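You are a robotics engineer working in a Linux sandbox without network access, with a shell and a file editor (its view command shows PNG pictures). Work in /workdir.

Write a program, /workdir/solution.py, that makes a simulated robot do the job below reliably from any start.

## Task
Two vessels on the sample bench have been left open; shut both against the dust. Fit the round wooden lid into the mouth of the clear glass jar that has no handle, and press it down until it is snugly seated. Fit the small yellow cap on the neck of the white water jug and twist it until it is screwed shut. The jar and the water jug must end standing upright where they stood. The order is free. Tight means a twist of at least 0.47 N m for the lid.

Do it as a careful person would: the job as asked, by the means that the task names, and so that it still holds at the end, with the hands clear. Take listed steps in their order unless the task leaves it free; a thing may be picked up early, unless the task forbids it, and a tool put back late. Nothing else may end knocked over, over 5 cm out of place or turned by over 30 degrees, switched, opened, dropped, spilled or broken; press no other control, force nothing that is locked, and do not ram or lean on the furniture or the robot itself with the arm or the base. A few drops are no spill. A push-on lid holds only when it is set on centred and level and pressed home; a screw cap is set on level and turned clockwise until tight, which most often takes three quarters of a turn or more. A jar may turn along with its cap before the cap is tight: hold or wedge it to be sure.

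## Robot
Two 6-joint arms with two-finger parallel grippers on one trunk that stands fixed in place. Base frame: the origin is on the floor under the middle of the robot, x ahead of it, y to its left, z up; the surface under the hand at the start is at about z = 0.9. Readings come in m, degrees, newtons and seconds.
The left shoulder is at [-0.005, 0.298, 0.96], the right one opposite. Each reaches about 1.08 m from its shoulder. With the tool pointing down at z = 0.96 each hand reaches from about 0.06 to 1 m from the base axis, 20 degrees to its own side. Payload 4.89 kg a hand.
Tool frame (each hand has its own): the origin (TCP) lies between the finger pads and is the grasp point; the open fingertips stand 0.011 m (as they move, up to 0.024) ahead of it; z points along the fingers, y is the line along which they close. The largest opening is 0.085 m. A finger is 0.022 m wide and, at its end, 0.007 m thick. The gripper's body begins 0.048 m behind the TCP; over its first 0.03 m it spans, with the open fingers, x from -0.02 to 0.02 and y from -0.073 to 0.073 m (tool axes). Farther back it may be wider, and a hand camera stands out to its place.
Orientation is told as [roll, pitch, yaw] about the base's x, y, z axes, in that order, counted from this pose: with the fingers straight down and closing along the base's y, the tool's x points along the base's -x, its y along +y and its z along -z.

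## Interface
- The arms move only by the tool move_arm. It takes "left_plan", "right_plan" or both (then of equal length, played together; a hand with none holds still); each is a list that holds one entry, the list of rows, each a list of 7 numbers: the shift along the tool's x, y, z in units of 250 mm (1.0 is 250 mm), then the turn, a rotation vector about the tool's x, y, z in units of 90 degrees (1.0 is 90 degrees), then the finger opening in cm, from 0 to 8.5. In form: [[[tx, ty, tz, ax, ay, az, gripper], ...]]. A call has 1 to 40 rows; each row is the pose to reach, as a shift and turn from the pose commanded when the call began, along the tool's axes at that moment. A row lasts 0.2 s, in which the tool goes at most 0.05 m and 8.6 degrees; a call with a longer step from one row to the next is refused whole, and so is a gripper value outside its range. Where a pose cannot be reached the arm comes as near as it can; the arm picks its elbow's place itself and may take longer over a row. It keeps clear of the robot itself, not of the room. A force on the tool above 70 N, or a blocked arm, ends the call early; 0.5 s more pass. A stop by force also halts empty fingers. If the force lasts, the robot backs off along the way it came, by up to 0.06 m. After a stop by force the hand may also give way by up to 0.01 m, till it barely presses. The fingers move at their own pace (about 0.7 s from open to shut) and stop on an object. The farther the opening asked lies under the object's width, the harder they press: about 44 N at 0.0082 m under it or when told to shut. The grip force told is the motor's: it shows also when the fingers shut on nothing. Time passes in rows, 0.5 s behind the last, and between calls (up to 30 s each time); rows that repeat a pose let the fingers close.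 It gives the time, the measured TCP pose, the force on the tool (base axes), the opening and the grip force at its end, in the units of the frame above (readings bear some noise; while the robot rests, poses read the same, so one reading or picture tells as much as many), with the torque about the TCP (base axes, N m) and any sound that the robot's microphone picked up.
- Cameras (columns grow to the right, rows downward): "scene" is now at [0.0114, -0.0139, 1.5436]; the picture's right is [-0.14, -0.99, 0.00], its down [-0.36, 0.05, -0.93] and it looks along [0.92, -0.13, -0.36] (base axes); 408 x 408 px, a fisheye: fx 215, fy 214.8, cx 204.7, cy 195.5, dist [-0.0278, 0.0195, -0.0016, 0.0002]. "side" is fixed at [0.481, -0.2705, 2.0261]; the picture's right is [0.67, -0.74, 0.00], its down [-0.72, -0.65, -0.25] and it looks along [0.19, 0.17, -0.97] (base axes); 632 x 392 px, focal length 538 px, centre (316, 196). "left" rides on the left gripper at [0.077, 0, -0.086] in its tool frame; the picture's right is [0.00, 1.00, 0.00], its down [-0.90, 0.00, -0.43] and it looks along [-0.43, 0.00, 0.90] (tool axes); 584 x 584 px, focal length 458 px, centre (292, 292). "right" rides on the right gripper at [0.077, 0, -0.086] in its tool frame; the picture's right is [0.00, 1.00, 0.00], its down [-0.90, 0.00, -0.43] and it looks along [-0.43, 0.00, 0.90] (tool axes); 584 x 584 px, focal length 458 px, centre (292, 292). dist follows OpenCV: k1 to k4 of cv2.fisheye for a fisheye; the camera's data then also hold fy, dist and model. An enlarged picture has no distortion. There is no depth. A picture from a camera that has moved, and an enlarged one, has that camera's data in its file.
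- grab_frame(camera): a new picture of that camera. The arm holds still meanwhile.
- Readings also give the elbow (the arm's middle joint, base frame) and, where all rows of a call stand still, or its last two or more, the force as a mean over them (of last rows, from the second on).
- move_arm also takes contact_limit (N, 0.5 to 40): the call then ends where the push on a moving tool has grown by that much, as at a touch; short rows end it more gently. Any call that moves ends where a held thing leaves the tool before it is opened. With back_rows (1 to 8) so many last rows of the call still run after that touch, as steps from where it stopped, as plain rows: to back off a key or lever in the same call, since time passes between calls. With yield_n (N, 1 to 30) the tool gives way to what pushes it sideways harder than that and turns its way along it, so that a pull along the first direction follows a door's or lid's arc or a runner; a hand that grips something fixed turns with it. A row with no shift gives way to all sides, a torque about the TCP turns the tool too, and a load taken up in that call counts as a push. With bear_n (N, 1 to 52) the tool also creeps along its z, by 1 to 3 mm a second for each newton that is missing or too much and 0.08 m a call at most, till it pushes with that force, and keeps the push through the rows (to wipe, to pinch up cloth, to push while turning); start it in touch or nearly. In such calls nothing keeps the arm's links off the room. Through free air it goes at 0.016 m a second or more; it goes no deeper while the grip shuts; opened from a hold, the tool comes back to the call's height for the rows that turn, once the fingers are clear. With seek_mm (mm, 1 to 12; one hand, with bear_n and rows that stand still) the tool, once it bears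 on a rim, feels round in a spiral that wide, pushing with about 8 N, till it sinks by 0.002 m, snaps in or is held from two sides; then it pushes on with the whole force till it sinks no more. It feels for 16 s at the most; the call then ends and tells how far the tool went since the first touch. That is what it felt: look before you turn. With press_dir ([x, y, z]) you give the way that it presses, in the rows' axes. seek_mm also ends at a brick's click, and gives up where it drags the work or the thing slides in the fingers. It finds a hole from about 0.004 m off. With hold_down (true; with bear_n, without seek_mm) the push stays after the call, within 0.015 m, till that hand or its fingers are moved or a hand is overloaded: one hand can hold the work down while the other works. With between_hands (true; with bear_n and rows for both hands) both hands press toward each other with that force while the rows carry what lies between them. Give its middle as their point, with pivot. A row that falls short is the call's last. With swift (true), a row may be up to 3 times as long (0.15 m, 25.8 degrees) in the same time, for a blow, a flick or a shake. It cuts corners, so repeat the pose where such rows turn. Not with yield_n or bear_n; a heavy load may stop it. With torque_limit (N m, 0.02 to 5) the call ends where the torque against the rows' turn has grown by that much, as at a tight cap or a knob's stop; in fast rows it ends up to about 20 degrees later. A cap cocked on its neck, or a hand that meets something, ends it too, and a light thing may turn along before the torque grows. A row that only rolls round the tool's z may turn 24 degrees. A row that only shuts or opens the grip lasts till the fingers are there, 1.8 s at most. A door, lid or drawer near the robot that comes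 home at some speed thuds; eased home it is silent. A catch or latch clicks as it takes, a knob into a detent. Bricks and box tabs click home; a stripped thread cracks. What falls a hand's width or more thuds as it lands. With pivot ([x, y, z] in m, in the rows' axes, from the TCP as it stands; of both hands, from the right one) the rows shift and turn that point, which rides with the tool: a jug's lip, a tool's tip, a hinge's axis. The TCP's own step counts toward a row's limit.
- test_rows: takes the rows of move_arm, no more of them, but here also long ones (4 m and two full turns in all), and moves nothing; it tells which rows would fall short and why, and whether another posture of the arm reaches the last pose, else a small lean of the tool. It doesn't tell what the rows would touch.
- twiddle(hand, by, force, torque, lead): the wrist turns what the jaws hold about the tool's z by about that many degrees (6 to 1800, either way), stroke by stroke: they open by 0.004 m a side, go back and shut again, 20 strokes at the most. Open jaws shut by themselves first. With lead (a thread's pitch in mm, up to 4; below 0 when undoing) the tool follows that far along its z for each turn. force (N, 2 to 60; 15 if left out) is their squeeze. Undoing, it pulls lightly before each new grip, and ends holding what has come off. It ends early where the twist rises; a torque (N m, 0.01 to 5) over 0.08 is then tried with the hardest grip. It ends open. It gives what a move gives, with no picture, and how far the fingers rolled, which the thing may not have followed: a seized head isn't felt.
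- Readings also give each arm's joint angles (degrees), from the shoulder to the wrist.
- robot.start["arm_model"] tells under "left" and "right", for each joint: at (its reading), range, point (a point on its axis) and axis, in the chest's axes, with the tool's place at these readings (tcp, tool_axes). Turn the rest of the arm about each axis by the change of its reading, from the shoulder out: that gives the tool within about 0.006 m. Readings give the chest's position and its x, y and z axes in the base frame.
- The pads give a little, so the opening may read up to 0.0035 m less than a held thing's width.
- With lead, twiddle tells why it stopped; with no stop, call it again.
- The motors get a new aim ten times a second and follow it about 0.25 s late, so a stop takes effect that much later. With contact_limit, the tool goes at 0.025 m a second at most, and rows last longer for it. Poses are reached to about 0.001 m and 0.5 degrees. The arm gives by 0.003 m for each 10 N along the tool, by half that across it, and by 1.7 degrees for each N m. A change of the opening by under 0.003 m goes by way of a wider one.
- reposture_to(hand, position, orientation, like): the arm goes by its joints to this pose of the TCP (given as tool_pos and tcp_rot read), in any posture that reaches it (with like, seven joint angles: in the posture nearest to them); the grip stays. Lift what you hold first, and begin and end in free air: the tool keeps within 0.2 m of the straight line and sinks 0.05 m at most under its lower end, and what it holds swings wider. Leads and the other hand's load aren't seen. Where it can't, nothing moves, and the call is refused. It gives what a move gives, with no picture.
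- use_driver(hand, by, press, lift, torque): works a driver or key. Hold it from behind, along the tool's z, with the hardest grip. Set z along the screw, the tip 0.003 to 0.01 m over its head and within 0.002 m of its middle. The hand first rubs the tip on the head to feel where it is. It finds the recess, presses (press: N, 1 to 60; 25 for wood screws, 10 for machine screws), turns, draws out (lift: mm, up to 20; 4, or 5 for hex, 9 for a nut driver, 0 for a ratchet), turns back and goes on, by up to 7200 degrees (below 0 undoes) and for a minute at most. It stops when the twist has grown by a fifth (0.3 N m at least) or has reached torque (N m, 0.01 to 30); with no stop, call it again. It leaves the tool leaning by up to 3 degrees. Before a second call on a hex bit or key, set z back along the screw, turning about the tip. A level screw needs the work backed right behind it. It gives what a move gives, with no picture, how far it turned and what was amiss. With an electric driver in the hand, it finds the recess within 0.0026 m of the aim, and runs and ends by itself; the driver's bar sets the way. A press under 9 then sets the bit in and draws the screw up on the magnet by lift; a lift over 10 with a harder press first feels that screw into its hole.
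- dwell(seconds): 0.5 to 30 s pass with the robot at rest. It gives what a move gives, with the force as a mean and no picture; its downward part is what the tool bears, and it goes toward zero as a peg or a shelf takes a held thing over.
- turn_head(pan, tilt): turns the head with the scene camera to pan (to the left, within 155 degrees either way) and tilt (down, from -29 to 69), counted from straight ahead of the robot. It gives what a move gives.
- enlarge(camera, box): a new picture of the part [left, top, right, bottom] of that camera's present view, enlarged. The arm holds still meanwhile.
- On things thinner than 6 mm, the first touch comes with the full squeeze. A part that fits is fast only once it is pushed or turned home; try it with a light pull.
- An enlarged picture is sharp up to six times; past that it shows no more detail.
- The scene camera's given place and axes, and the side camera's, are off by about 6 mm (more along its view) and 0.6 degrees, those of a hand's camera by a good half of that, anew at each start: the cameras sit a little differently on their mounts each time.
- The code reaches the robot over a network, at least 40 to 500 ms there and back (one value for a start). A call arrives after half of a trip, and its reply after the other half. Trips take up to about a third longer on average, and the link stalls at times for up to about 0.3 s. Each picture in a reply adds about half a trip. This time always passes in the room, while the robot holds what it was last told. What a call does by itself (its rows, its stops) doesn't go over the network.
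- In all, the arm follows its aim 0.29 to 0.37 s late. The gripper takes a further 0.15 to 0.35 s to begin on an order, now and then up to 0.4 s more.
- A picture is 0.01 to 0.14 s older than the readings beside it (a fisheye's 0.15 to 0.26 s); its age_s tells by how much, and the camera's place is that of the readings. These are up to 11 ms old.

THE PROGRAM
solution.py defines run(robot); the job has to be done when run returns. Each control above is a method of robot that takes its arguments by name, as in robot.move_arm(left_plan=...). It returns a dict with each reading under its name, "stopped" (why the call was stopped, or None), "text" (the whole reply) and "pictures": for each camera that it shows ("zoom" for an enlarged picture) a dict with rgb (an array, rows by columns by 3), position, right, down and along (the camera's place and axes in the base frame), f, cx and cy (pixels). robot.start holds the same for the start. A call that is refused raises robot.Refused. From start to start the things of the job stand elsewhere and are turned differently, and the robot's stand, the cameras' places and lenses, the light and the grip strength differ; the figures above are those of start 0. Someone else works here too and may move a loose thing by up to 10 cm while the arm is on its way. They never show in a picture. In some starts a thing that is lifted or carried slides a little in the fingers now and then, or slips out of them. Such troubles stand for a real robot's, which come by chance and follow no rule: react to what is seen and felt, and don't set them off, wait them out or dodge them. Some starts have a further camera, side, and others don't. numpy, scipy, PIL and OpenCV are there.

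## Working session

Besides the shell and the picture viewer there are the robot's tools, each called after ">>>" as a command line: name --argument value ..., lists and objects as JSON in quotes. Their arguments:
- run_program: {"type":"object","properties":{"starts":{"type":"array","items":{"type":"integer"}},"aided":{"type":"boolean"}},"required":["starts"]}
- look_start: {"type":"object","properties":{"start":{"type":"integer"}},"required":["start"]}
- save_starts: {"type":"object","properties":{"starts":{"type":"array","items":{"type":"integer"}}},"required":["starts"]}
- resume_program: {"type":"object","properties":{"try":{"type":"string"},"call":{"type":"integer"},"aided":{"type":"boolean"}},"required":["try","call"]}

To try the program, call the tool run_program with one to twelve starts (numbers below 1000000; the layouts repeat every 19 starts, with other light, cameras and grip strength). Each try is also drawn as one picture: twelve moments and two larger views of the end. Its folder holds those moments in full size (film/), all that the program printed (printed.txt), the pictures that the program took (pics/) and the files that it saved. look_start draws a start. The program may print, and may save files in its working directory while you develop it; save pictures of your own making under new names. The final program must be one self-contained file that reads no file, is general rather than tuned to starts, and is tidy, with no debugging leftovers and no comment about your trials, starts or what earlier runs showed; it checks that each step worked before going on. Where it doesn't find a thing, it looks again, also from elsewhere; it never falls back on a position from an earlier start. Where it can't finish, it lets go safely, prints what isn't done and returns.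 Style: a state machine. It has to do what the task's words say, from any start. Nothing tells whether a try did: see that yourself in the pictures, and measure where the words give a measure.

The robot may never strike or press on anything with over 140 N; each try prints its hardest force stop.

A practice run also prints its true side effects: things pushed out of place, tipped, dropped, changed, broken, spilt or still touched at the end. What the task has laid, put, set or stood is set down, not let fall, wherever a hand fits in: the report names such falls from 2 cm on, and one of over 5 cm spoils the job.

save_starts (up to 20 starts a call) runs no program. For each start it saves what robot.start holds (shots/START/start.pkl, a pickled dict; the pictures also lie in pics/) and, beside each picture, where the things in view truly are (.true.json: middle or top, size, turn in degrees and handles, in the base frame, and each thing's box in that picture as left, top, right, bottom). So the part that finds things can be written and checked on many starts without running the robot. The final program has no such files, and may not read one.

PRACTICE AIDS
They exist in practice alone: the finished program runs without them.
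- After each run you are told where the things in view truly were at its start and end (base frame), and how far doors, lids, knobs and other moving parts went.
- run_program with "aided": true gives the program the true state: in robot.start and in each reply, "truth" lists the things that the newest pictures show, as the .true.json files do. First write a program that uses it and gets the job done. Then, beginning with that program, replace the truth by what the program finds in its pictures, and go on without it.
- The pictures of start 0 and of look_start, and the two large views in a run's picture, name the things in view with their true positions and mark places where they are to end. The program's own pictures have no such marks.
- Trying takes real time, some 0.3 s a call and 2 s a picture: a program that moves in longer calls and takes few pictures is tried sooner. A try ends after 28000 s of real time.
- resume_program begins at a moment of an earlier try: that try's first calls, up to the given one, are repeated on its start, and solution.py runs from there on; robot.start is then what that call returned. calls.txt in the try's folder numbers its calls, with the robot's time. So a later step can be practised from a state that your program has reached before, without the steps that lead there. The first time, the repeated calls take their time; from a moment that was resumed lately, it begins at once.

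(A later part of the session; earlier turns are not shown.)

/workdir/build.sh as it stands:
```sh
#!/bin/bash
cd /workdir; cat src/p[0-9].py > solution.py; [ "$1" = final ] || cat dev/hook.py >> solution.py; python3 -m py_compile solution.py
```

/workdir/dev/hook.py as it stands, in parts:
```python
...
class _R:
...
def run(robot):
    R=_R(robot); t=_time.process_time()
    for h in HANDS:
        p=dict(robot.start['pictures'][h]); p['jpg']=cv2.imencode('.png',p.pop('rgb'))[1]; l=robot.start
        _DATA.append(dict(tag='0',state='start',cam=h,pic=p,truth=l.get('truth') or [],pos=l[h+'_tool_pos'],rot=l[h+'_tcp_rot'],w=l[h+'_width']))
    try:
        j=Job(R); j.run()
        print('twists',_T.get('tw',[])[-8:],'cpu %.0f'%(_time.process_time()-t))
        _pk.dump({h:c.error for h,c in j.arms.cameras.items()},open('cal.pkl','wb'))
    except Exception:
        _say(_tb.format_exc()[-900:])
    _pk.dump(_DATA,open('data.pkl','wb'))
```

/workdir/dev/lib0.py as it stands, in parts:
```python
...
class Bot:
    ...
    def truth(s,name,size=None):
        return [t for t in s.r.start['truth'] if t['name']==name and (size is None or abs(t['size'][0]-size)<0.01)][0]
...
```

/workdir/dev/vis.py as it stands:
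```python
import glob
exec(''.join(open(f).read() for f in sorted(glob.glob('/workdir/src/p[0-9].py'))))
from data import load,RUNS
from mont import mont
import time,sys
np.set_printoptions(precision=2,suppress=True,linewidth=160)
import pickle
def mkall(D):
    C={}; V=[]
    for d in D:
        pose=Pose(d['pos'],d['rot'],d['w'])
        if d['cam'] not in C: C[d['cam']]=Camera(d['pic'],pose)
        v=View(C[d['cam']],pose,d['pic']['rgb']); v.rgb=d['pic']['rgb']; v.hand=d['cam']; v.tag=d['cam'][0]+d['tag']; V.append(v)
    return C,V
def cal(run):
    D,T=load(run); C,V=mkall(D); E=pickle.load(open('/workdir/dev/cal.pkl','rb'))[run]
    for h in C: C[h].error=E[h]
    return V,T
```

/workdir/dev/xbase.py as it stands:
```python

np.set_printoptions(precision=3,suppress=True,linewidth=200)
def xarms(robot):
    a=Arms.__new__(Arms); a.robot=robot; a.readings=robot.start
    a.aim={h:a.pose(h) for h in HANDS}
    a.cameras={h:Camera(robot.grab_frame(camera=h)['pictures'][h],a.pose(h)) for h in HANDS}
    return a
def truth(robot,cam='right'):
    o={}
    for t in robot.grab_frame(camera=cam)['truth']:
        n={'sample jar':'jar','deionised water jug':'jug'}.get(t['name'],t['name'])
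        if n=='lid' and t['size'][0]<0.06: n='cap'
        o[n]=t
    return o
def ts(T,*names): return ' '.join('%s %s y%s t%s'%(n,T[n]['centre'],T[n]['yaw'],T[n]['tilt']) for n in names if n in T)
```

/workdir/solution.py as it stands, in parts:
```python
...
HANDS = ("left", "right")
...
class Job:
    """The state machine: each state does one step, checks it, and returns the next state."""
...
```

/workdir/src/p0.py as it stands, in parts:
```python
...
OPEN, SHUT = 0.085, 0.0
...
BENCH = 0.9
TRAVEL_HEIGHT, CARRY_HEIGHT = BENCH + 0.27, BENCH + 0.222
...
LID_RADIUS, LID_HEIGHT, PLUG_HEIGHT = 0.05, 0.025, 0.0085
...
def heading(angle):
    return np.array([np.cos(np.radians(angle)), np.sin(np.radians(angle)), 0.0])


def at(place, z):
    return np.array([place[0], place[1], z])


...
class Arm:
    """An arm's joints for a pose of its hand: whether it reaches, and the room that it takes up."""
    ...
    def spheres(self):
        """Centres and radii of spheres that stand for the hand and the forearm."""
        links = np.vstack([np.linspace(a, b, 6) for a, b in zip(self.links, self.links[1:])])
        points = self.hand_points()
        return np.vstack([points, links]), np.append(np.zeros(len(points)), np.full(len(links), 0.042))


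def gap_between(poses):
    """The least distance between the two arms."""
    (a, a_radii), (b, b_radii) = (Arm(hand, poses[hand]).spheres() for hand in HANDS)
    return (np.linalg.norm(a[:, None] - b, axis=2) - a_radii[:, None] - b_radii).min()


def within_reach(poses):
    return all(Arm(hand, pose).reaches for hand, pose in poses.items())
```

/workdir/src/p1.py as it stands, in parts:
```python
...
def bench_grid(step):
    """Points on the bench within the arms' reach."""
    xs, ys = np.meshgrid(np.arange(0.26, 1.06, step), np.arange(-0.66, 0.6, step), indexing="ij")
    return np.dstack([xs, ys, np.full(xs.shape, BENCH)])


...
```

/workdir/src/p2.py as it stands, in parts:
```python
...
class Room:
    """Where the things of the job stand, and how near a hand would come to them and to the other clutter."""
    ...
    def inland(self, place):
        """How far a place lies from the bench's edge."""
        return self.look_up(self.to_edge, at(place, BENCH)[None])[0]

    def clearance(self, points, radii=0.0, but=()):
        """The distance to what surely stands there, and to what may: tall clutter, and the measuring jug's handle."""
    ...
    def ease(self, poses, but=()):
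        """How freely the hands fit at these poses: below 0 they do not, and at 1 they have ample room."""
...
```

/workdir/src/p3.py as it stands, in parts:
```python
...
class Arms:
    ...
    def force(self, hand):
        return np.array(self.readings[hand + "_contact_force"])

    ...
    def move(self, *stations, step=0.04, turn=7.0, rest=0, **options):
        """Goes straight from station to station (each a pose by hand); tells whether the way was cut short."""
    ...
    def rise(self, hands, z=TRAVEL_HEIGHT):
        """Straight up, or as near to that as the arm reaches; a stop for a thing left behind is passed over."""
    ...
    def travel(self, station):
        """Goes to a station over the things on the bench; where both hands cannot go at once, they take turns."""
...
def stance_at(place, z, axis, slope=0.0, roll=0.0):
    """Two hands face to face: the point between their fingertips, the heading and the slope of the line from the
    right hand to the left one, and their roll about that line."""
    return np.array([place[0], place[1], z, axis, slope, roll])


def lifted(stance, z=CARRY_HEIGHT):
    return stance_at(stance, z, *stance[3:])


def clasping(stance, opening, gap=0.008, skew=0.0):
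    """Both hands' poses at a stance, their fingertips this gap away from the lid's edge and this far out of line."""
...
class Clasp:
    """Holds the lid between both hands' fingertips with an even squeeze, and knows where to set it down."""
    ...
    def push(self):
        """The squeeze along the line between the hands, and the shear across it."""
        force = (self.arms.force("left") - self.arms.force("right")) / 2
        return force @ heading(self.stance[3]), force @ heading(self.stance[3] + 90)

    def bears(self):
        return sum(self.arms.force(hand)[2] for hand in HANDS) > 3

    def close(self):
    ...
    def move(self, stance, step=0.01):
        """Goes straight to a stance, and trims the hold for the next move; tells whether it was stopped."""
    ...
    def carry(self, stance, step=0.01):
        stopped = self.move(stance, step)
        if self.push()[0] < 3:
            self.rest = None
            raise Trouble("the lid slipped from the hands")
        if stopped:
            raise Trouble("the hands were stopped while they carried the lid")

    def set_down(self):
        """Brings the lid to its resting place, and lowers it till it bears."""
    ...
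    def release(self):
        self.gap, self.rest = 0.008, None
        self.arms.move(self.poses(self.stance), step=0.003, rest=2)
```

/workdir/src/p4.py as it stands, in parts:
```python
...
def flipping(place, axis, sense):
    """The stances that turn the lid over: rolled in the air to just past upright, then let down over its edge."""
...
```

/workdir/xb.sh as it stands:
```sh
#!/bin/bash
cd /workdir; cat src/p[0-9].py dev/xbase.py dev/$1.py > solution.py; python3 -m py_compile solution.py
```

```bash
cd /workdir; sed -n '/== run_cap_down/,/== retire/p' runs/042_start69/log.txt | grep -v "search" | sed -E 's/, /,/g' | cut -c1-150 | tail -62
```

```text
  #100 t225 R [0.6626,-0.2269,1.1079] [0.3,-22.7,-37.9] F[0.2,0.2,19.9] T[-0.33,-0.06,0.05] w0.0475 g30.4 
  #101 t227 R [0.6628,-0.227,1.108] [0.3,-22.1,-37.8] F[0.0,-0.3,-0.6] T[-0.06,-0.23,0.02] w0.0475 g30.3 
  #102 t229 R [0.6629,-0.227,1.108] [0.3,-22.1,-38.3] F[0.4,0.0,-0.3] T[-0.01,0.06,0.02] w0.0624 g0.1 
  #103 t235 R [0.6656,-0.2355,1.1091] [0.0,-21.9,71.9] F[-0.2,0.3,0.1] T[0.01,0.01,-0.04] w0.0626 g0.1 
  #104 t237 R [0.6658,-0.2357,1.1091] [0.0,-21.9,71.9] F[-0.2,0.3,1.3] T[-0.03,-0.04,0.03] w0.0471 g30.3 
  #105 t239 R [0.6656,-0.2358,1.1091] [-0.5,-22.1,72.1] F[3.9,-1.1,19.1] T[-0.01,-0.07,0.03] w0.0471 g30.4 
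  #106 t241 R [0.6644,-0.2351,1.1086] [-0.6,-22.4,56.5] F[-1.3,0.8,15.4] T[-0.09,-0.16,0.06] w0.0471 g30.5 
  #107 t244 R [0.6637,-0.2343,1.1084] [-0.5,-22.4,41.4] F[1.1,-0.8,18.0] T[-0.09,-0.25,0.3] w0.0471 g29.7 
  #108 t246 R [0.664,-0.2341,1.1084] [-0.5,-22.0,40.9] F[0.0,1.0,1.9] T[-0.2,-0.42,0.07] w0.0471 g30.2 
  #109 t248 R [0.6639,-0.2342,1.1081] [0.0,-21.8,40.7] F[-0.4,-0.5,0.6] T[-0.04,0.03,-0.01] w0.0621 g0.0 
== tighten_cap #109
  #110 t249 R [0.6646,-0.2349,1.1685] [-0.1,-21.8,40.6] F[0.5,-0.7,-1.2] T[-0.04,-0.02,-0.01] w0.0621 g0.0 
  #111 t250 R [0.67,-0.2291,1.17] [-0.1,-20.1,42.3] F[-0.1,0.5,0.4] T[0.01,0.01,0.01] w0.0621 g0.1 
  #112 look right jar [0.482,-0.007,0.982] y51.0 t0 jug [0.668,-0.231,0.999] y-41.0 t0 cap [0.668,-0.231,1.091] y-163.0 t0 lid [0.482,-0.007,1.068] y8
  #113 t253 R [0.6695,-0.2295,1.1449] [0.0,-20.1,42.3] F[0.9,-0.7,-0.9] T[0.02,0.03,-0.01] w0.0314 g0.0 
  #114 t256 R [0.6696,-0.2291,1.1275] [0.0,-20.1,42.3] F[0.1,0.2,1.1] T[0.0,0.01,0.01] w0.0314 g0.0 ['stopped in row 15 (right hand): the force on the
(top -1.9)
  #115 t259 R [0.6685,-0.2291,1.1272] [0.1,-20.6,42.3] F[-0.1,0.8,23.2] T[0.09,0.03,0.01] w0.0237 g9.5 
   twist 0.01
  #116 t262 R [0.6685,-0.2288,1.1256] [-0.3,-21.1,42.5] F[-3.3,1.6,42.9] T[0.07,0.19,-0.02] w0.0332 g9.6 
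   twist -0.01
  #117 t264 R [0.6683,-0.2286,1.1251] [-0.5,-21.3,42.5] F[-0.9,1.5,59.8] T[-0.04,0.19,-0.03] w0.0354 g15.6 
   twist -0.03
  #118 t265 R [0.6688,-0.2287,1.1249] [-0.4,-21.4,42.5] F[-1.1,2.7,61.0] T[-0.04,0.19,0.01] w0.0356 g16.2 
   twist 0.01
  #119 t267 R [0.6688,-0.2285,1.1249] [-0.4,-21.6,38.8] F[-0.8,1.3,63.0] T[-0.22,-0.02,0.5] w0.0362 g17.8 
   twist 0.50
  #120 t269 R [0.6695,-0.2295,1.1254] [0.1,-21.9,33.4] F[1.1,1.7,61.4] T[-0.23,0.02,0.48] w0.0331 g15.1 
   twist 0.48
  #121 t271 R [0.6701,-0.2295,1.1252] [0.5,-21.0,32.9] F[1.4,0.1,43.3] T[-0.07,-0.01,0.21] w0.0344 g10.7 
  #122 t273 R [0.6706,-0.2295,1.1257] [0.8,-20.3,32.6] F[-0.9,-1.6,25.2] T[-0.09,0.04,0.14] w0.0323 g4.9 
  #123 t276 R [0.6703,-0.2303,1.1277] [0.9,-20.0,32.5] F[-0.5,0.2,1.4] T[-0.04,-0.06,0.02] w0.0302 g0.1 ['stopped in row 6 (right hand): the held thin
   #123 stopped in row 6 (right hand): the held thing left the tool; the commanded pose is now the measured one
  #124 t277 R [0.67,-0.2303,1.1691] [1.0,-20.0,32.5] F[-0.2,0.8,-0.3] T[-0.02,-0.01,0.0] w0.0302 g0.0 

AGAIN its twist came to only 0.50 N m
== tighten_cap #124
  #125 t279 R [0.6696,-0.2294,1.1701] [0.1,-19.8,42.2] F[-0.2,0.6,0.0] T[0.03,0.03,0.0] w0.0625 g0.0 
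  #126 look right jar [0.482,-0.007,0.982] y51.0 t0 jug [0.668,-0.231,0.999] y-41.0 t0 cap [0.668,-0.231,1.091] y-168.0 t0 lid [0.482,-0.007,1.068] y8
  #127 t281 R [0.6703,-0.229,1.1458] [0.1,-19.8,42.2] F[0.4,-0.3,-0.4] T[0.01,0.02,0.0] w0.0304 g0.2 
  #128 t285 R [0.6701,-0.2296,1.1275] [-0.1,-20.4,42.3] F[-0.5,-0.3,0.7] T[0.01,-0.02,-0.01] w0.0304 g0.1 ['stopped in row 15 (right hand): the force 
(top -1.9)
  #129 t287 R [0.6698,-0.2297,1.1269] [-0.4,-20.9,42.4] F[-0.3,0.3,19.7] T[0.06,0.1,-0.04] w0.0312 g2.3 
   twist -0.04
  #130 t290 R [0.6695,-0.2296,1.1264] [-0.5,-21.4,42.4] F[0.4,1.5,43.7] T[-0.06,0.03,-0.02] w0.0333 g7.5 
   twist -0.02
  #131 t292 R [0.67,-0.2297,1.126] [-0.2,-21.8,42.4] F[-0.2,-0.9,61.0] T[-0.02,0.03,-0.06] w0.0331 g11.9 
   twist -0.06
  #132 t294 R [0.6699,-0.2296,1.126] [-0.2,-21.8,42.4] F[-1.2,-0.4,60.9] T[-0.06,0.12,-0.04] w0.0338 g12.0 
   twist -0.04
  #133 t295 R [0.6694,-0.2292,1.1259] [-0.6,-21.9,39.1] F[-3.6,1.7,62.4] T[-0.27,0.03,0.56] w0.0338 g12.9 
   twist 0.56
  #134 t296 R [0.671,-0.2293,1.1258] [-0.3,-22.0,34.1] F[2.8,3.8,60.9] T[-0.14,-0.22,0.6] w0.0338 g12.3 
   twist 0.60
  #135 t298 R [0.6724,-0.2295,1.1257] [0.0,-22.5,29.0] F[5.6,2.0,61.5] T[-0.45,-0.22,0.54] w0.034 g13.0 
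   twist 0.54
  #136 t301 R [0.6733,-0.2298,1.1256] [0.2,-21.6,28.0] F[4.0,-0.4,43.5] T[-0.22,-0.16,0.05] w0.0334 g9.2 
  #137 t304 R [0.674,-0.2306,1.1262] [0.9,-20.9,27.8] F[1.6,-3.6,25.3] T[-0.26,-0.07,0.05] w0.0325 g4.4 
  #138 t306 R [0.675,-0.2323,1.1276] [1.1,-20.4,27.6] F[-0.9,0.6,1.6] T[0.0,0.05,0.0] w0.0313 g0.1 ['stopped in row 6 (right hand): the held thing lef
   #138 stopped in row 6 (right hand): the held thing left the tool; the commanded pose is now the measured one
  #139 t307 R [0.6746,-0.2325,1.17] [1.1,-20.4,27.6] F[1.5,-1.1,-1.0] T[0.02,-0.01,0.03] w0.0313 g0.1 
== retire #139
```

```bash
cd /workdir; python3 - <<'E'
s=open('dev/hook.py').read()
s=s.replace("""    R=_R(robot); t=_time.process_time()
""","""    if not {'left','right'}<={*(robot.start.get('pictures') or {})}:
        robot.start['pictures']={h:robot.grab_frame(camera=h)['pictures'][h] for h in HANDS}
    R=_R(robot); t=_time.process_time()
    if globals().get('ONLY'): Job.VESSEL={ONLY:Job.VESSEL[ONLY]}
    if globals().get('PRE'): PRE(R)
""").replace("j=Job(R); j.run()","j=Job(R); j.task=[*j.VESSEL][0]; j.run()")
open('dev/hook.py','w').write(s)
E
./build.sh; echo "ONLY='lid'" >> solution.py; sed -n 26,34p runs/038_start69/calls.txt | cut -c1-120; grep -n "TROUBLE\|== survey" runs/037_start61/log.txt | head -8; grep "^  #\(8[6-9]\|25[0-2]\) " runs/037_start61/log.txt | cut -c1-120
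```

```text
26 63.0 s move_arm
27 68.7 s move_arm
28 74.3 s move_arm
29 75.4 s move_arm
30 81.1 s move_arm
31 82.1 s move_arm
32 82.4 s grab_frame
33 82.9 s grab_frame
34 86.3 s move_arm
1:== survey #0
63:TROUBLE the lid slipped from the hands
66:== survey #37
144:TROUBLE the lid was not felt between the hands
148:== survey #88
267:TROUBLE the lid was not felt between the hands
270:== survey #153
389:TROUBLE the lid was not felt between the hands
  #86 t220 L [0.6463, 0.2245, 1.0978] [0.6, -11.8, -107.0] F[3.1, 7.2, 6.0] T[-0.02, -0.21, 0.22] w0.0504 g1.9 R [0.615,
  #87 t222 L [0.6465, 0.2252, 1.0988] [0.2, -12.0, -107.4] F[0.4, 1.9, 1.9] T[0.02, -0.1, 0.09] w0.05 g0.2 
  #88 t223 L [0.6458, 0.2239, 1.1714] [0.1, -12.1, -107.5] F[0.6, 0.7, -0.3] T[-0.02, 0.01, 0.04] w0.0496 g0.0 R [0.6159
  #89 t228 L [0.4204, 0.1393, 1.2688] [0.2, -7.7, 0.1] F[0.0, 0.0, 0.3] T[-0.01, 0.01, 0.01] w0.0854 g0.0 R [0.5378, -0.
  #250 t659 L [0.6394, 0.2254, 1.0952] [-0.1, -11.9, -104.6] F[-0.5, 3.0, 2.4] T[0.0, -0.09, 0.04] w0.0506 g0.1 R [0.613
  #251 t661 L [0.6383, 0.2255, 1.1693] [-0.2, -11.9, -104.6] F[-0.2, 1.0, -0.1] T[0.01, 0.05, -0.03] w0.0504 g0.1 R [0.6
  #252 t665 L [0.4204, 0.1407, 1.2705] [-0.1, -8.2, 0.0] F[-0.5, -0.9, -0.2] T[-0.01, -0.01, 0.01] w0.085 g0.0 R [0.5395
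```

>>> resume_program --try "038_start69" --call 31 --aided true

```text
start 69: the program ran to its end; ended at 477 s after 155 calls; force stops 0; side effects: none; picture: runs/043_start69/film.png
truly, at the start (base frame, m): sample jar middle [0.482, -0.007, 0.982], turned 51.0 degrees; deionised water jug middle [0.667, -0.23, 0.999], turned -39.0 degrees; lid middle [0.48, 0.16, 0.913], turned 90.0 degrees; lid middle [0.44, -0.2, 0.911], turned 90.0 degrees; measuring jug middle [0.567, -0.42, 0.972], turned -70.0 degrees; sponge middle [0.44, 0.3, 0.916]
truly, at the end (base frame, m): sample jar middle [0.482, -0.007, 0.982], turned 52.0 degrees; deionised water jug middle [0.667, -0.23, 0.999], turned -39.0 degrees; sponge middle [0.44, 0.3, 0.916]; measuring jug middle [0.567, -0.42, 0.972], turned -70.0 degrees; lid middle [0.44, -0.2, 0.911], turned 90.0 degrees; lid middle [0.482, -0.001, 1.073], turned 73.0 degrees
truly, parts that move: spray bottle trigger turns from 0 (shut) to 20 (open) degrees: -0 at the start, -0 to -0 on the way, -0 at the end; left sample bench drawer slides from 0 (shut) to 415 (open) mm: 0 at the start, 0 to 0 on the way, 0 at the end; sample scale tare button slides from 0 (shut) to 2 (open) mm: -0 at the start, -0 to -0 on the way, -0 at the end
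survey#0 find_things#9 judge_lid#14 fetch_lid#14 
TROUBLE there is no clear place for the lid
let_go#18 survey#18 find_things#28 judge_lid#33 fetch_lid#33 
TROUBLE there is no clear place for the lid
let_go#37 survey#37 find_things#47 judge_lid#52 fetch_lid#52 
TROUBLE there is no clear place for the lid
let_go#56 survey#56 find_things#66 judge_lid#71 fetch_lid#71 
TROUBLE there is no clear place for the lid
let_go#75 survey#75 find_things#85 judge_lid#90 fetch_lid#90 
TROUBLE there is no clear place for the lid
let_go#94 survey#94 find_things#104 judge_lid#109 fetch_lid#109 
TROUBLE there is no clear place for the lid
let_go#113 survey#113 find_things#123 judge_lid#128 fetch_lid#128 
TROUBLE there is no clear place for the lid
let_go#132 survey#132 find_things#142 judge_lid#147 fetch_lid#147 
TROUBLE there is no clear place for the lid
let_go#151 retire#151 Not done: the jar is not shut with its lid; there is no clear place for the lid.
twists [] cpu 95
```

```bash
cd /workdir/dev; cat c7.py | head -30; cat > l5.py <<'E'
from lz import *
import collections
def job(V,T):
    j=Job.__new__(Job); P={n:np.array(T[k]['centre'][:2]) for n,k in (('jar','sample jar'),('jug','deionised water jug'),('measuring jug','measuring jug'),('cap','cap'),('lid','lid')) if k in T}
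    j.room=Room(V,P); return j
if __name__=='__main__':
  V,T=cal(RUNS[12]); j=job(V[:8],T); r=j.room
  for ax,se in ((90,1),(90,-1),(60,1),(120,-1)):
    w=flipping((0.55,0.15),ax,se)
    for k in (0,2,3,7,11):
        P=clasping(w[k],SHUT); print(ax,se,k,within_reach(clasping(lifted(w[k],CARRY_HEIGHT+0.01),SHUT)),within_reach(P),'gap %.3f'%gap_between(P),np.array([r.clearance(*Arm(h,p).spheres(),['lid']) for h,p in P.items()]).ravel()*1000)
  print(r.inland((0.55,0.15)),r.inland((0.48,0.16)),r.to_edge.max())
E
python3 l5.py
```

```text
from vis import *
for run in RUNS:
    V,T=cal(run); t=time.time()
    P={k:np.array(T[n]['centre'][:2]) for k,n in (('jar','sample jar'),('jug','deionised water jug'),('lid','lid'),('cap','cap'),('measuring jug','measuring jug'))}
    P['measuring jug']+=(-0.0065,0.017)
    j=Job.__new__(Job); j.room=Room(V,P)
    e=j.lid_axes(P['lid'],BENCH); ax=max(e,key=e.get)
    o=[]
    for lean in (22,28,34,40,12,0,-15):
        c={yaw:j.room.ease({'right':around_cap(P['cap'],BENCH,yaw,lean)},['cap']) for yaw in range(-110,170,5)}; y=max(c,key=c.get)
        o.append('%d:%s%4d %.1f'%(lean,'+' if j.suits_jug(lean) else '-',y,c[y]))
    print(int(run[-2:])%19,'axis',ax,'%.2f'%e[ax],' | '.join(o),'inland %.2f %.2f'%(j.room.inland(P['lid']),j.room.inland(P['jug'])),'%.1f'%(time.time()-t))
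90 1 0 True True gap 0.073 [-15.14 -15.35 -44.85 142.4 ]
90 1 2 False True gap 0.073 [ -4.   -45.45  31.46  38.  ]
90 1 3 False True gap 0.073 [-15.1  -45.72  23.79  28.31]
90 1 7 False True gap 0.073 [ -4.   -45.71  38.79  38.79]
90 1 11 True True gap 0.073 [ -4.   -46.    28.14  52.98]
90 -1 0 False True gap 0.073 [-13.83 -46.    37.88  37.88]
90 -1 2 True True gap 0.073 [ -3.08  -8.4  -43.56 145.04]
90 -1 3 True True gap 0.073 [-15.1  -19.96 -43.56 142.77]
90 -1 7 True True gap 0.073 [  2.4   -5.51 -40.93 146.03]
90 -1 11 True True gap 0.073 [  2.54   2.54 -45.   148.19]
60 1 0 True True gap 0.073 [-4.   -4.   10.18 89.64]
60 1 2 False True gap 0.073 [ -4.   -33.97 -11.01  52.37]
60 1 3 False True gap 0.073 [ -4.   -37.78 -11.01  37.29]
60 1 7 True True gap 0.073 [  1.99 -29.66 -10.29  66.95]
60 1 11 True True gap 0.073 [ -4.   -37.35 -32.25  83.57]
120 -1 0 False False gap 0.073 [-27.74 -46.    45.84  45.28]
120 -1 2 True True gap 0.073 [ 28.53  24.04 -77.79  99.83]
120 -1 3 True True gap 0.073 [ 21.14  17.49 -90.19  94.13]
120 -1 7 True True gap 0.073 [ 24.62  20.21 -64.45  95.86]
120 -1 11 True True gap 0.073 [ -3.42  -4.   -38.85  73.18]
0.23160860503378322 0.16361094372598473 0.336
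```

View /workdir/runs/043_start69/film.png

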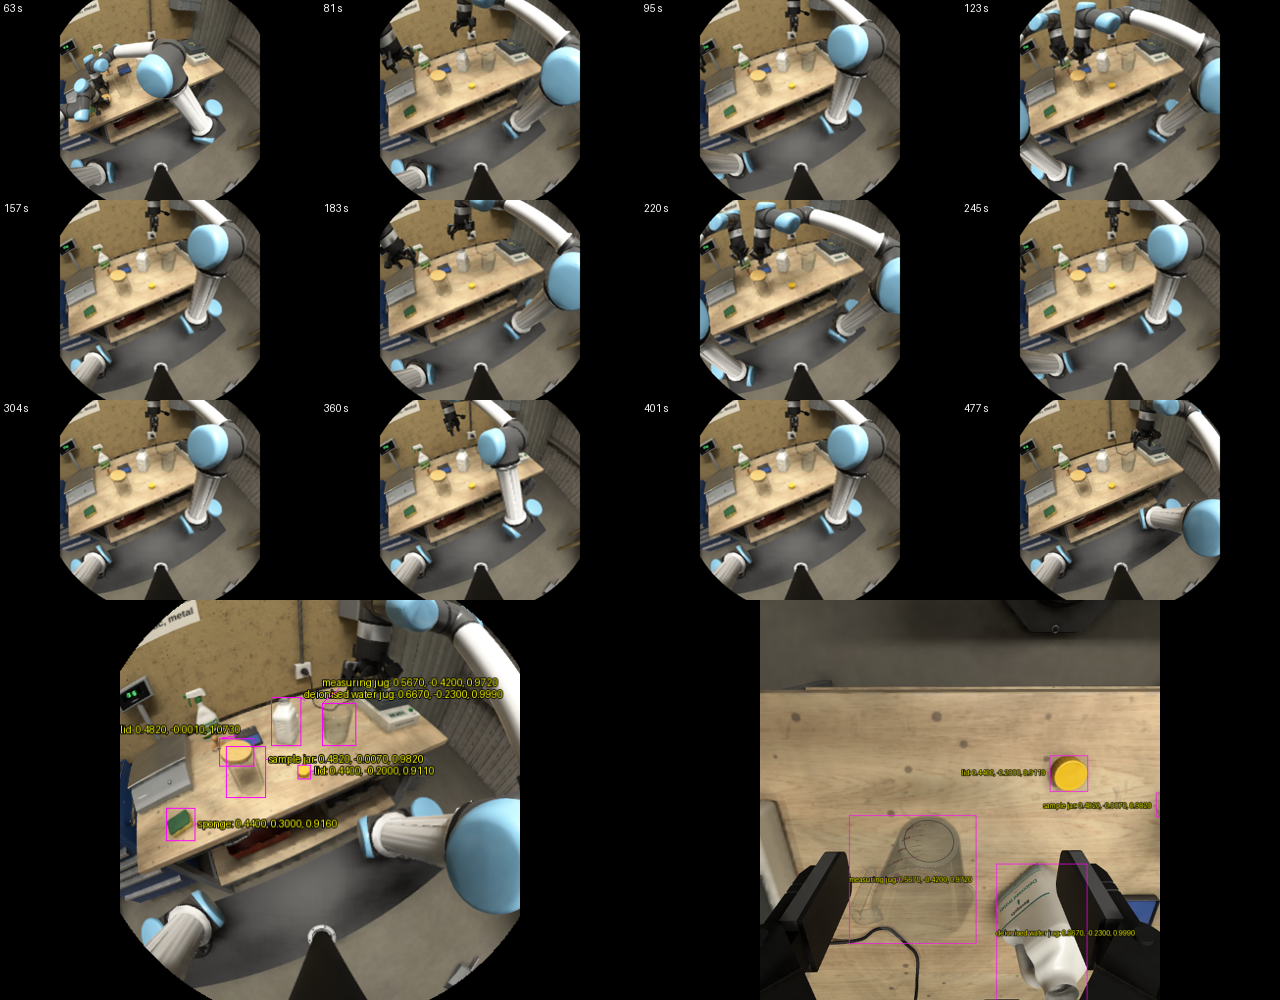

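```bash
cd /workdir/dev; cat > l6.py <<'E'
from l5 import *
for run in RUNS[int(sys.argv[1]):19:2]:
    V,T=cal(run); j=job(V[:8],T); r=j.room; r.places['measuring jug']+=(-0.0065,0.017); t=time.time()
    G=[p for p in bench_grid(0.035).reshape(-1,3) if r.inland(p)>0.075 and r.clearance(at(p,BENCH+0.02)[None],LID_RADIUS,['lid'])[0]>0.003]
    S,L,B=[],[],[]
    for p in G:
        for ax in range(-15,200,15):
            for se in (1,-1):
                w=flipping(p,ax,se); ok=lambda k:r.ease(clasping(w[k],SHUT),['lid'])>0.2
                s=ok(0); l=ok(3) and ok(7) and ok(11) and r.clearance(at(w[-1],BENCH+0.02)[None],LID_RADIUS,['lid'])[0]>0.003
                if s: S.append((ax,se))
                if l: L.append((ax,se))
                if s and l: B.append((round(p[0],2),round(p[1],2),ax,se))
    print(int(run[-2:])%19,'places',len(G),'start',[sum(x[1]==s for x in S) for s in(1,-1)],'land',[sum(x[1]==s for x in L) for s in(1,-1)],'both',len(B),[tuple(map(float,b)) for b in B[::max(len(B)//3,1)][:3]],'%.0fs'%(time.time()-t),flush=True)
E
(OMP_NUM_THREADS=1 python3 l6.py 0 > /tmp/a.txt & OMP_NUM_THREADS=1 python3 l6.py 1 > /tmp/b.txt; wait); cat /tmp/a.txt /tmp/b.txt | sort -n
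```

```text
0 places 105 start [28, 11] land [1, 16] both 0 [] 5s
1 places 184 start [3, 32] land [4, 1] both 0 [] 9s
2 places 134 start [4, 3] land [0, 1] both 0 [] 6s
3 places 149 start [16, 10] land [0, 0] both 0 [] 7s
4 places 165 start [266, 86] land [56, 233] both 22 [(0.4, -0.03, 15.0, -1.0), (0.4, 0.04, 120.0, 1.0), (0.44, 0.04, 120.0, -1.0)] 11s
5 places 120 start [13, 4] land [0, 0] both 0 [] 6s
6 places 154 start [5, 12] land [2, 1] both 0 [] 8s
7 places 131 start [1, 7] land [2, 0] both 0 [] 7s
8 places 167 start [34, 16] land [1, 20] both 0 [] 8s
9 places 168 start [14, 8] land [2, 0] both 0 [] 8s
10 places 156 start [2, 3] land [0, 1] both 0 [] 7s
11 places 170 start [71, 59] land [10, 25] both 0 [] 8s
12 places 127 start [6, 14] land [2, 1] both 0 [] 6s
13 places 178 start [26, 9] land [2, 4] both 0 [] 8s
14 places 163 start [33, 26] land [1, 12] both 0 [] 8s
15 places 148 start [7, 5] land [1, 2] both 0 [] 7s
16 places 139 start [8, 18] land [6, 3] both 0 [] 7s
17 places 147 start [6, 14] land [3, 7] both 0 [] 8s
18 places 142 start [18, 5] land [1, 0] both 0 [] 8s
```

```bash
cd /workdir/dev; cat > l7.py <<'E'
from l5 import *
for run in RUNS[int(sys.argv[1]):19:2]:
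    V,T=cal(run); j=job(V[:8],T); r=j.room; r.places['measuring jug']+=(-0.0065,0.017); t=time.time()
    G=[p for p in bench_grid(0.025).reshape(-1,3) if r.inland(p)>0.045 and r.clearance(at(p,BENCH+0.02)[None],LID_RADIUS,['lid'])[0]>0.003]
    N={k:[] for k in (0,30,45,60,75)}
    for p in G:
        for ax in range(-15,200,15):
            if r.ease(clasping(stance_at(p,BENCH+0.008,ax),SHUT),['lid'])<0.1: continue
            N[0].append(1)
            for se in (1,-1):
                q=p+se*0.05*heading(ax+90)
                if r.inland(q)<0.02 or r.clearance(at(q,BENCH+0.03)[None],0.03,['lid'])[0]<0: continue
                for r1 in (30,45,60,75):
                    if r.ease(clasping(stance_at(q,BENCH+0.05,ax,0,se*r1),SHUT),['lid'])>0.1: N[r1].append((round(p[0],2),round(p[1],2),ax,se))
    print(int(run[-2:])%19,'places',len(G),'edge %.2f'%(min(p[0] for p in G if abs(p[1])<0.02)-0.05),{k:len(v) for k,v in N.items()},[tuple(map(float,b)) for b in N[75][::max(len(N[75])//2,1)][:2]],'%.0fs'%(time.time()-t),flush=True)
E
(OMP_NUM_THREADS=1 python3 l7.py 0 > /tmp/a.txt & OMP_NUM_THREADS=1 python3 l7.py 1 > /tmp/b.txt; wait); cat /tmp/a.txt /tmp/b.txt | sort -n
```

```text
0 places 255 edge 0.44 {0: 250, 30: 240, 45: 82, 60: 32, 75: 8} [(0.49, -0.26, 90.0, -1.0), (0.49, -0.06, 120.0, -1.0)] 6s
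1 places 390 edge 0.84 {0: 490, 30: 625, 45: 180, 60: 21, 75: 1} [(0.61, -0.21, 120.0, 1.0)] 9s
2 places 306 edge 0.84 {0: 177, 30: 201, 45: 42, 60: 11, 75: 1} [(0.49, 0.17, 15.0, 1.0)] 5s
3 places 312 edge 0.79 {0: 290, 30: 228, 45: 37, 60: 0, 75: 0} [] 5s
4 places 348 edge 0.34 {0: 774, 30: 1192, 45: 805, 60: 565, 75: 333} [(0.39, -0.21, 0.0, -1.0), (0.44, -0.18, 15.0, -1.0)] 14s
5 places 270 edge 0.54 {0: 137, 30: 122, 45: 41, 60: 4, 75: 4} [(0.49, -0.08, 165.0, 1.0), (0.49, 0.22, 15.0, 1.0)] 4s
6 places 323 edge 0.39 {0: 317, 30: 294, 45: 90, 60: 26, 75: 4} [(0.44, -0.23, 165.0, 1.0), (0.44, -0.06, 150.0, 1.0)] 7s
7 places 321 edge 0.51 {0: 437, 30: 456, 45: 107, 60: 13, 75: 2} [(0.39, 0.12, 30.0, 1.0), (0.41, 0.14, 15.0, 1.0)] 7s
8 places 368 edge 0.39 {0: 411, 30: 451, 45: 164, 60: 67, 75: 23} [(0.44, 0.07, 45.0, -1.0), (0.44, 0.14, 75.0, -1.0)] 8s
9 places 357 edge 0.49 {0: 383, 30: 417, 45: 95, 60: 15, 75: 3} [(0.44, 0.17, 0.0, 1.0), (0.44, 0.19, 0.0, 1.0)] 7s
10 places 335 edge 0.39 {0: 143, 30: 125, 45: 47, 60: 7, 75: 3} [(0.44, -0.03, 180.0, 1.0), (0.44, 0.27, 180.0, -1.0)] 5s
11 places 390 edge 0.39 {0: 797, 30: 957, 45: 437, 60: 123, 75: 38} [(0.44, -0.23, 120.0, -1.0), (0.49, -0.33, 105.0, -1.0)] 12s
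12 places 313 edge 0.54 {0: 431, 30: 442, 45: 120, 60: 16, 75: 4} [(0.39, 0.09, 45.0, 1.0), (0.41, 0.12, 30.0, 1.0)] 7s
13 places 381 edge 0.39 {0: 317, 30: 339, 45: 88, 60: 6, 75: 1} [(0.44, -0.03, 135.0, 1.0)] 6s
14 places 348 edge 0.51 {0: 562, 30: 664, 45: 246, 60: 36, 75: 10} [(0.41, -0.18, 135.0, -1.0), (0.59, -0.33, 150.0, 1.0)] 10s
15 places 331 edge 0.54 {0: 325, 30: 343, 45: 82, 60: 17, 75: 6} [(0.41, -0.16, 120.0, -1.0), (0.49, 0.14, 0.0, 1.0)] 7s
16 places 297 edge 0.39 {0: 348, 30: 408, 45: 119, 60: 40, 75: 9} [(0.44, -0.03, 105.0, -1.0), (0.44, 0.12, 75.0, -1.0)] 7s
17 places 313 edge 0.34 {0: 288, 30: 341, 45: 106, 60: 19, 75: 2} [(0.39, -0.03, 105.0, -1.0), (0.64, -0.26, 120.0, 1.0)] 6s
18 places 295 edge 0.49 {0: 386, 30: 364, 45: 69, 60: 9, 75: 1} [(0.39, 0.19, 15.0, 1.0)] 7s
```

```bash
cd /workdir; cat > dev/x13.py <<'E'
def run(robot):
    a=xarms(robot); T=truth(robot,'left'); print(ts(T,'lid','jar','jug','cap'))
    c=np.array(T['lid']['centre'][:2]); ax=AX
    for sense,h,corners in ((SE,0.017,((0.046,-0.017),(0.05,-0.0085),(0.05,0.008))),(-SE,0.014,((0.05,-0.014),(0.05,0.0025),(0.046,0.011)))):
        st=stance_at(c,BENCH+h,ax,0,-sense*R0)
        a.travel(clasping(lifted(st),SHUT)); k=Clasp(a,st,SHUT); k.close()
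        k.carry(lifted(st,BENCH+0.065)); st=stance_at(c,BENCH+0.065,ax,0,sense*R1); k.carry(st)
        def rep(tag):
            s=a.force('left')+a.force('right'); print(tag,'sq %.1f sh %.1f'%k.push(),'N %.1f Ft %.1f'%(s[2],s@heading(ax-90)*sense),'z %.4f'%k.stance[2],ts(truth(robot,'left'),'lid'))
        rep('air')
        for z in np.arange(0.055,0.04,-0.0015):
            k.move(lifted(st,BENCH+z))
            if k.bears(): break
        rep('touch')
        turns=np.arange(R0+R1,181,10.); H=(np.column_stack([np.sin(np.radians(turns)),-np.cos(np.radians(turns))])@np.array(corners).T).max(axis=1)
        X=np.cumsum(H)*np.radians(10)-H[0]*np.radians(10); off=k.stance[2]-H[0]
        for t,hh,x in zip(turns,H,X):
            off+=np.clip(((a.force('left')+a.force('right'))[2]-(14 if t<125 else 6))*0.00018,-0.002,0.002)
            p=at(c,0)+sense*x*heading(ax-90)
            k.move(stance_at(p,off+hh,ax,0,sense*R1*np.clip((170-t)/70,0,1)),step=0.004); rep('t%d'%t)
        k.release(); a.rise(HANDS); T=truth(robot,'left'); print('done',ts(T,'lid','jar','jug')); c=np.array(T['lid']['centre'][:2]) if 'lid' in T else p[:2]
E
cat > dev/l8.py <<'E'
from l5 import *
V,T=cal(RUNS[4]); j=job(V[:8],T); r=j.room; p=r.places['lid']; print(r.places)
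for ax in range(0,190,15):
  for se in (1,-1):
    q=at(p,0)+se*0.085*heading(ax-90)
    e=[r.ease(clasping(s,SHUT),['lid']) for s in (stance_at(p,BENCH+0.014,ax,0,-30*se),stance_at(p,BENCH+0.05,ax,0,30*se),stance_at(q,BENCH+0.014,ax,0,30*se),stance_at(q,BENCH+0.05,ax,0,-30*se))]
    if min(e)>-0.5: print(ax,se,np.array(e),r.inland(q),r.clearance(at(q,BENCH+0.02)[None],0.05,['lid']))
E
cd dev; python3 l8.py; sed -n 12,16p ../runs/037_start61/calls.txt; grep -n "==" ../runs/037_start61/log.txt | head -5
```

```text
{'jar': array([0.63, 0.17]), 'jug': array([ 0.7, -0.1]), 'measuring jug': array([ 0.61, -0.32]), 'cap': array([ 0.44, -0.1 ]), 'lid': array([0.48, 0.26])}
60 -1 [-0.28 -0.33 -0.36 -0.28] 0.08238784067832267 (np.float64(0.0013283949272500165), np.float64(0.0013283949272500165))
12 33.4 s grab_frame
13 36.4 s move_arm
14 36.7 s grab_frame
15 44.6 s move_arm
16 46.6 s move_arm
1:== survey #0
11:== find_things #9
24:== reach_for_lid #14
27:== slide_lid #14
42:== reach_for_lid #23
```

```bash
cd /workdir/dev; cat > l8.py <<'E'
from l5 import *
V,T=cal(RUNS[4]); j=job(V[:8],T); r=j.room; o=[]
for p in bench_grid(0.03).reshape(-1,3):
 if r.inland(p)>0.07 and r.clearance(at(p,BENCH+0.02)[None],0.05,['lid'])[0]>0.01:
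  for ax in range(45,150,15):
    se=1; q=at(p,0)+se*0.085*heading(ax-90)
    if r.clearance(at(q,BENCH+0.02)[None],0.05,['lid'])[0]<0.01: continue
    e=min(r.ease(clasping(s,SHUT),['lid']) for s in (stance_at(p,BENCH+0.014,ax,0,-30*se),stance_at(p,BENCH+0.05,ax,0,30*se),stance_at(q,BENCH+0.014,ax,0,30*se),stance_at(q,BENCH+0.05,ax,0,-30*se)))
    o.append((round(e,2),round(p[0],2),round(p[1],2),ax))
print(np.array(sorted(o)[-5:]))
E
python3 l8.py; grep -n "== \|^  #2[2-6] " ../runs/037_start61/log.txt | head -12 | cut -c1-220
```

```text
[[  0.34   0.41   0.03 120.  ]
 [  0.41   0.41   0.09 105.  ]
 [  0.49   0.44   0.06 120.  ]
 [  0.52   0.41   0.12 105.  ]
 [  1.     0.41   0.06 120.  ]]
1:== survey #0
11:== find_things #9
24:== reach_for_lid #14
27:== slide_lid #14
38:  #22 t68 L [0.4805, 0.2087, 1.1707] [0.0, 0.0, -21.2] F[0.1, -0.2, 0.5] T[0.04, 0.02, -0.01] w0.0 g17.1 
39:  #23 look left jar [0.634, 0.173, 0.982] y170.0 t0 jug [0.704, -0.102, 0.999] y76.0 t0 lid [0.48, 0.211, 0.913] y90.0 t0 cap [0.44, -0.1, 0.911] y90.0 t0
42:== reach_for_lid #23
43:  #24 t73 L [0.5006, 0.2726, 1.1508] [-0.1, -11.8, -107.3] F[0.1, -0.6, 0.0] T[0.01, -0.03, -0.01] w0.0501 g0.0 R [0.4599, 0.148, 1.1495] [0.2, -11.8, 72.3] F[-0.7, 0.4, -0.1] T[0.0, -0.01, 0.0] w0.0506 g0.1 
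44:  #25 look left jar [0.634, 0.173, 0.982] y170.0 t0 jug [0.704, -0.102, 0.999] y76.0 t0 lid [0.48, 0.211, 0.913] y90.0 t0 cap [0.44, -0.1, 0.911] y90.0 t0
45:  #26 look right jar [0.634, 0.173, 0.982] y170.0 t0 jug [0.704, -0.102, 0.999] y76.0 t0 lid [0.48, 0.211, 0.913] y90.0 t0 cap [0.44, -0.1, 0.911] y90.0 t0
48:== grasp_lid #26
59:== hover_lid #35
```

```bash
cd /workdir; python3 - <<'E'
s=open('dev/x13.py').read()
s=s.replace("    c=np.array(T['lid']['centre'][:2]); ax=AX\n","""    c=np.array(T['lid']['centre'][:2]); ax=AX
    st=stance_at(c,BENCH+0.017,72); a.travel(clasping(lifted(st),SHUT)); k=Clasp(a,st,SHUT); k.close(); k.carry(lifted(st))
    k.rest=stance_at((0.41,0.06),BENCH+0.017,ax); k.set_down(); k.release(); a.rise(HANDS); T=truth(robot,'left'); print('moved',ts(T,'lid')); c=np.array(T['lid']['centre'][:2])
""")
open('dev/x13.py','w').write("AX,SE,R0,R1=120,1,30,30\n"+s)
E
./xb.sh x13
```

```text
(no output)
```

>>> resume_program --try "037_start61" --call 24 --aided true

```text
start 61: the program ran to its end; ended at 298 s after 116 calls; force stops 0; side effects: none; picture: runs/044_start61/film.png
truly, at the start (base frame, m): sample jar middle [0.634, 0.173, 0.982], turned 170.0 degrees; deionised water jug middle [0.704, -0.102, 0.999], turned 76.0 degrees; sample scale tare button middle [0.616, 0.41, 0.964], slid to -0.0 (shut 0.0, open 0.002); lid middle [0.44, -0.1, 0.911], turned 90.0 degrees; lid middle [0.48, 0.26, 0.913], turned 90.0 degrees; sponge middle [0.44, 0.4, 0.916]; measuring jug middle [0.615, -0.32, 0.972], turned -70.0 degrees; spray bottle trigger middle [0.88, 0.237, 1.125], turned to -0.0 degrees (shut 0.0, open 20.0); sample scale middle [0.76, 0.47, 1.11], turned -90.0 degrees
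truly, at the end (base frame, m): sample jar middle [0.634, 0.173, 0.982], turned 170.0 degrees; deionised water jug middle [0.704, -0.102, 0.999], turned 76.0 degrees; lid middle [0.428, 0.069, 0.913], turned 131.0 degrees; lid middle [0.44, -0.1, 0.911], turned 90.0 degrees; sponge middle [0.44, 0.4, 0.916]; measuring jug middle [0.615, -0.32, 0.972], turned -70.0 degrees; ink pad middle [0.795, 0.04, 0.908], turned -90.0 degrees; sample scale tare button middle [0.616, 0.41, 0.964], slid to -0.0 (shut 0.0, open 0.002); left sample bench drawer middle [0.528, 0.229, 0.778], slid to 0.0 (shut 0.0, open 0.415)
truly, parts that move: sample scale tare button slides from 0 (shut) to 2 (open) mm: -0 at the start, -0 to -0 on the way, -0 at the end; spray bottle trigger turns from 0 (shut) to 20 (open) degrees: -0 at the start, -0 to -0 on the way, -0 at the end; analyser hood turns from 0 (shut) to 95 (open) degrees: -0 at the start, -0 to -0 on the way, -0 at the end; left sample bench drawer slides from 0 (shut) to 415 (open) mm: 0 at the start, 0 to 0 on the way, 0 at the end
.058, 0.944] y126.0 t60
t60 sq 22.2 sh -0.5 N 10.2 Ft -1.9 z 0.9442 lid [0.407, 0.058, 0.944] y126.0 t60
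t70 sq 19.1 sh -1.1 N 9.2 Ft -4.3 z 0.9450 lid [0.414, 0.062, 0.944] y125.0 t60
t80 sq 19.4 sh -1.6 N 3.7 Ft -1.6 z 0.9450 lid [0.422, 0.066, 0.944] y125.0 t60
t90 sq 20.9 sh -1.2 N 16.3 Ft -4.1 z 0.9424 lid [0.429, 0.07, 0.946] y123.0 t65
t100 sq 17.5 sh -1.0 N 10.8 Ft -0.7 z 0.9435 lid [0.436, 0.074, 0.948] y121.0 t73
t110 sq 20.1 sh -1.1 N 11.5 Ft -0.6 z 0.9420 lid [0.444, 0.079, 0.949] y118.0 t83
t120 sq 20.4 sh -1.3 N 16.3 Ft -2.6 z 0.9391 lid [0.451, 0.083, 0.949] y116.0 t92
t130 sq 17.8 sh -1.1 N 15.8 Ft -0.1 z 0.9371 lid [0.459, 0.087, 0.95] y114.0 t101
t140 sq 18.9 sh 0.2 N 13.5 Ft 1.7 z 0.9337 lid [0.468, 0.092, 0.95] y112.0 t113
t150 sq 18.9 sh -1.0 N 5.9 Ft 3.1 z 0.9287 lid [0.475, 0.096, 0.947] y110.0 t126
t160 sq 19.9 sh -1.4 N 2.9 Ft 0.4 z 0.9214 lid [0.483, 0.1, 0.941] y107.0 t140
t170 sq 16.0 sh -0.9 N 0.1 Ft -1.3 z 0.9128 lid [0.489, 0.104, 0.933] y106.0 t155
t180 sq 16.6 sh -0.8 N 2.1 Ft -0.7 z 0.9031 lid [0.495, 0.107, 0.922] y104.0 t169
done lid [0.497, 0.109, 0.913] y107.0 t180 jar [0.634, 0.173, 0.982] y170.0 t0 jug [0.704, -0.102, 0.999] y76.0 t0
air sq 21.3 sh 0.3 N -0.1 Ft 1.0 z 0.9650 lid [0.499, 0.109, 0.963] y114.0 t121
touch sq 20.6 sh 0.0 N 7.9 Ft -1.0 z 0.9475 lid [0.5, 0.109, 0.948] y114.0 t122
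t60 sq 17.9 sh 0.2 N 11.7 Ft -2.2 z 0.9464 lid [0.499, 0.109, 0.948] y114.0 t122
t70 sq 20.8 sh -0.2 N 12.3 Ft -1.9 z 0.9475 lid [0.492, 0.105, 0.95] y115.0 t113
t80 sq 20.2 sh -0.1 N 12.5 Ft -0.4 z 0.9471 lid [0.484, 0.1, 0.95] y118.0 t103
t90 sq 20.9 sh -0.3 N 14.5 Ft 2.4 z 0.9451 lid [0.477, 0.096, 0.949] y120.0 t93
t100 sq 19.8 sh 0.1 N 10.4 Ft 0.3 z 0.9449 lid [0.469, 0.092, 0.949] y122.0 t82
t110 sq 20.3 sh -0.1 N 10.9 Ft 2.4 z 0.9424 lid [0.462, 0.088, 0.947] y124.0 t72
t120 sq 21.3 sh 0.3 N 7.8 Ft 2.2 z 0.9393 lid [0.454, 0.083, 0.944] y126.0 t60
t130 sq 18.0 sh 0.4 N 3.5 Ft 0.5 z 0.9366 lid [0.447, 0.08, 0.941] y128.0 t49
t140 sq 19.3 sh 0.2 N 3.8 Ft 2.7 z 0.9319 lid [0.442, 0.077, 0.937] y130.0 t39
t150 sq 18.8 sh 0.5 N 2.3 Ft 0.6 z 0.9260 lid [0.436, 0.074, 0.931] y132.0 t27
t160 sq 19.9 sh -0.2 N 1.2 Ft 0.5 z 0.9189 lid [0.432, 0.071, 0.924] y132.0 t15
t170 sq 20.2 sh -0.3 N 1.0 Ft 0.2 z 0.9108 lid [0.429, 0.07, 0.916] y132.0 t4
t180 sq 18.9 sh 0.2 N 11.3 Ft -2.5 z 0.9020 lid [0.428, 0.069, 0.913] y132.0 t0
done lid [0.428, 0.069, 0.913] y131.0 t0 jar [0.634, 0.173, 0.982] y170.0 t0 jug [0.704, -0.102, 0.999] y76.0 t0
```

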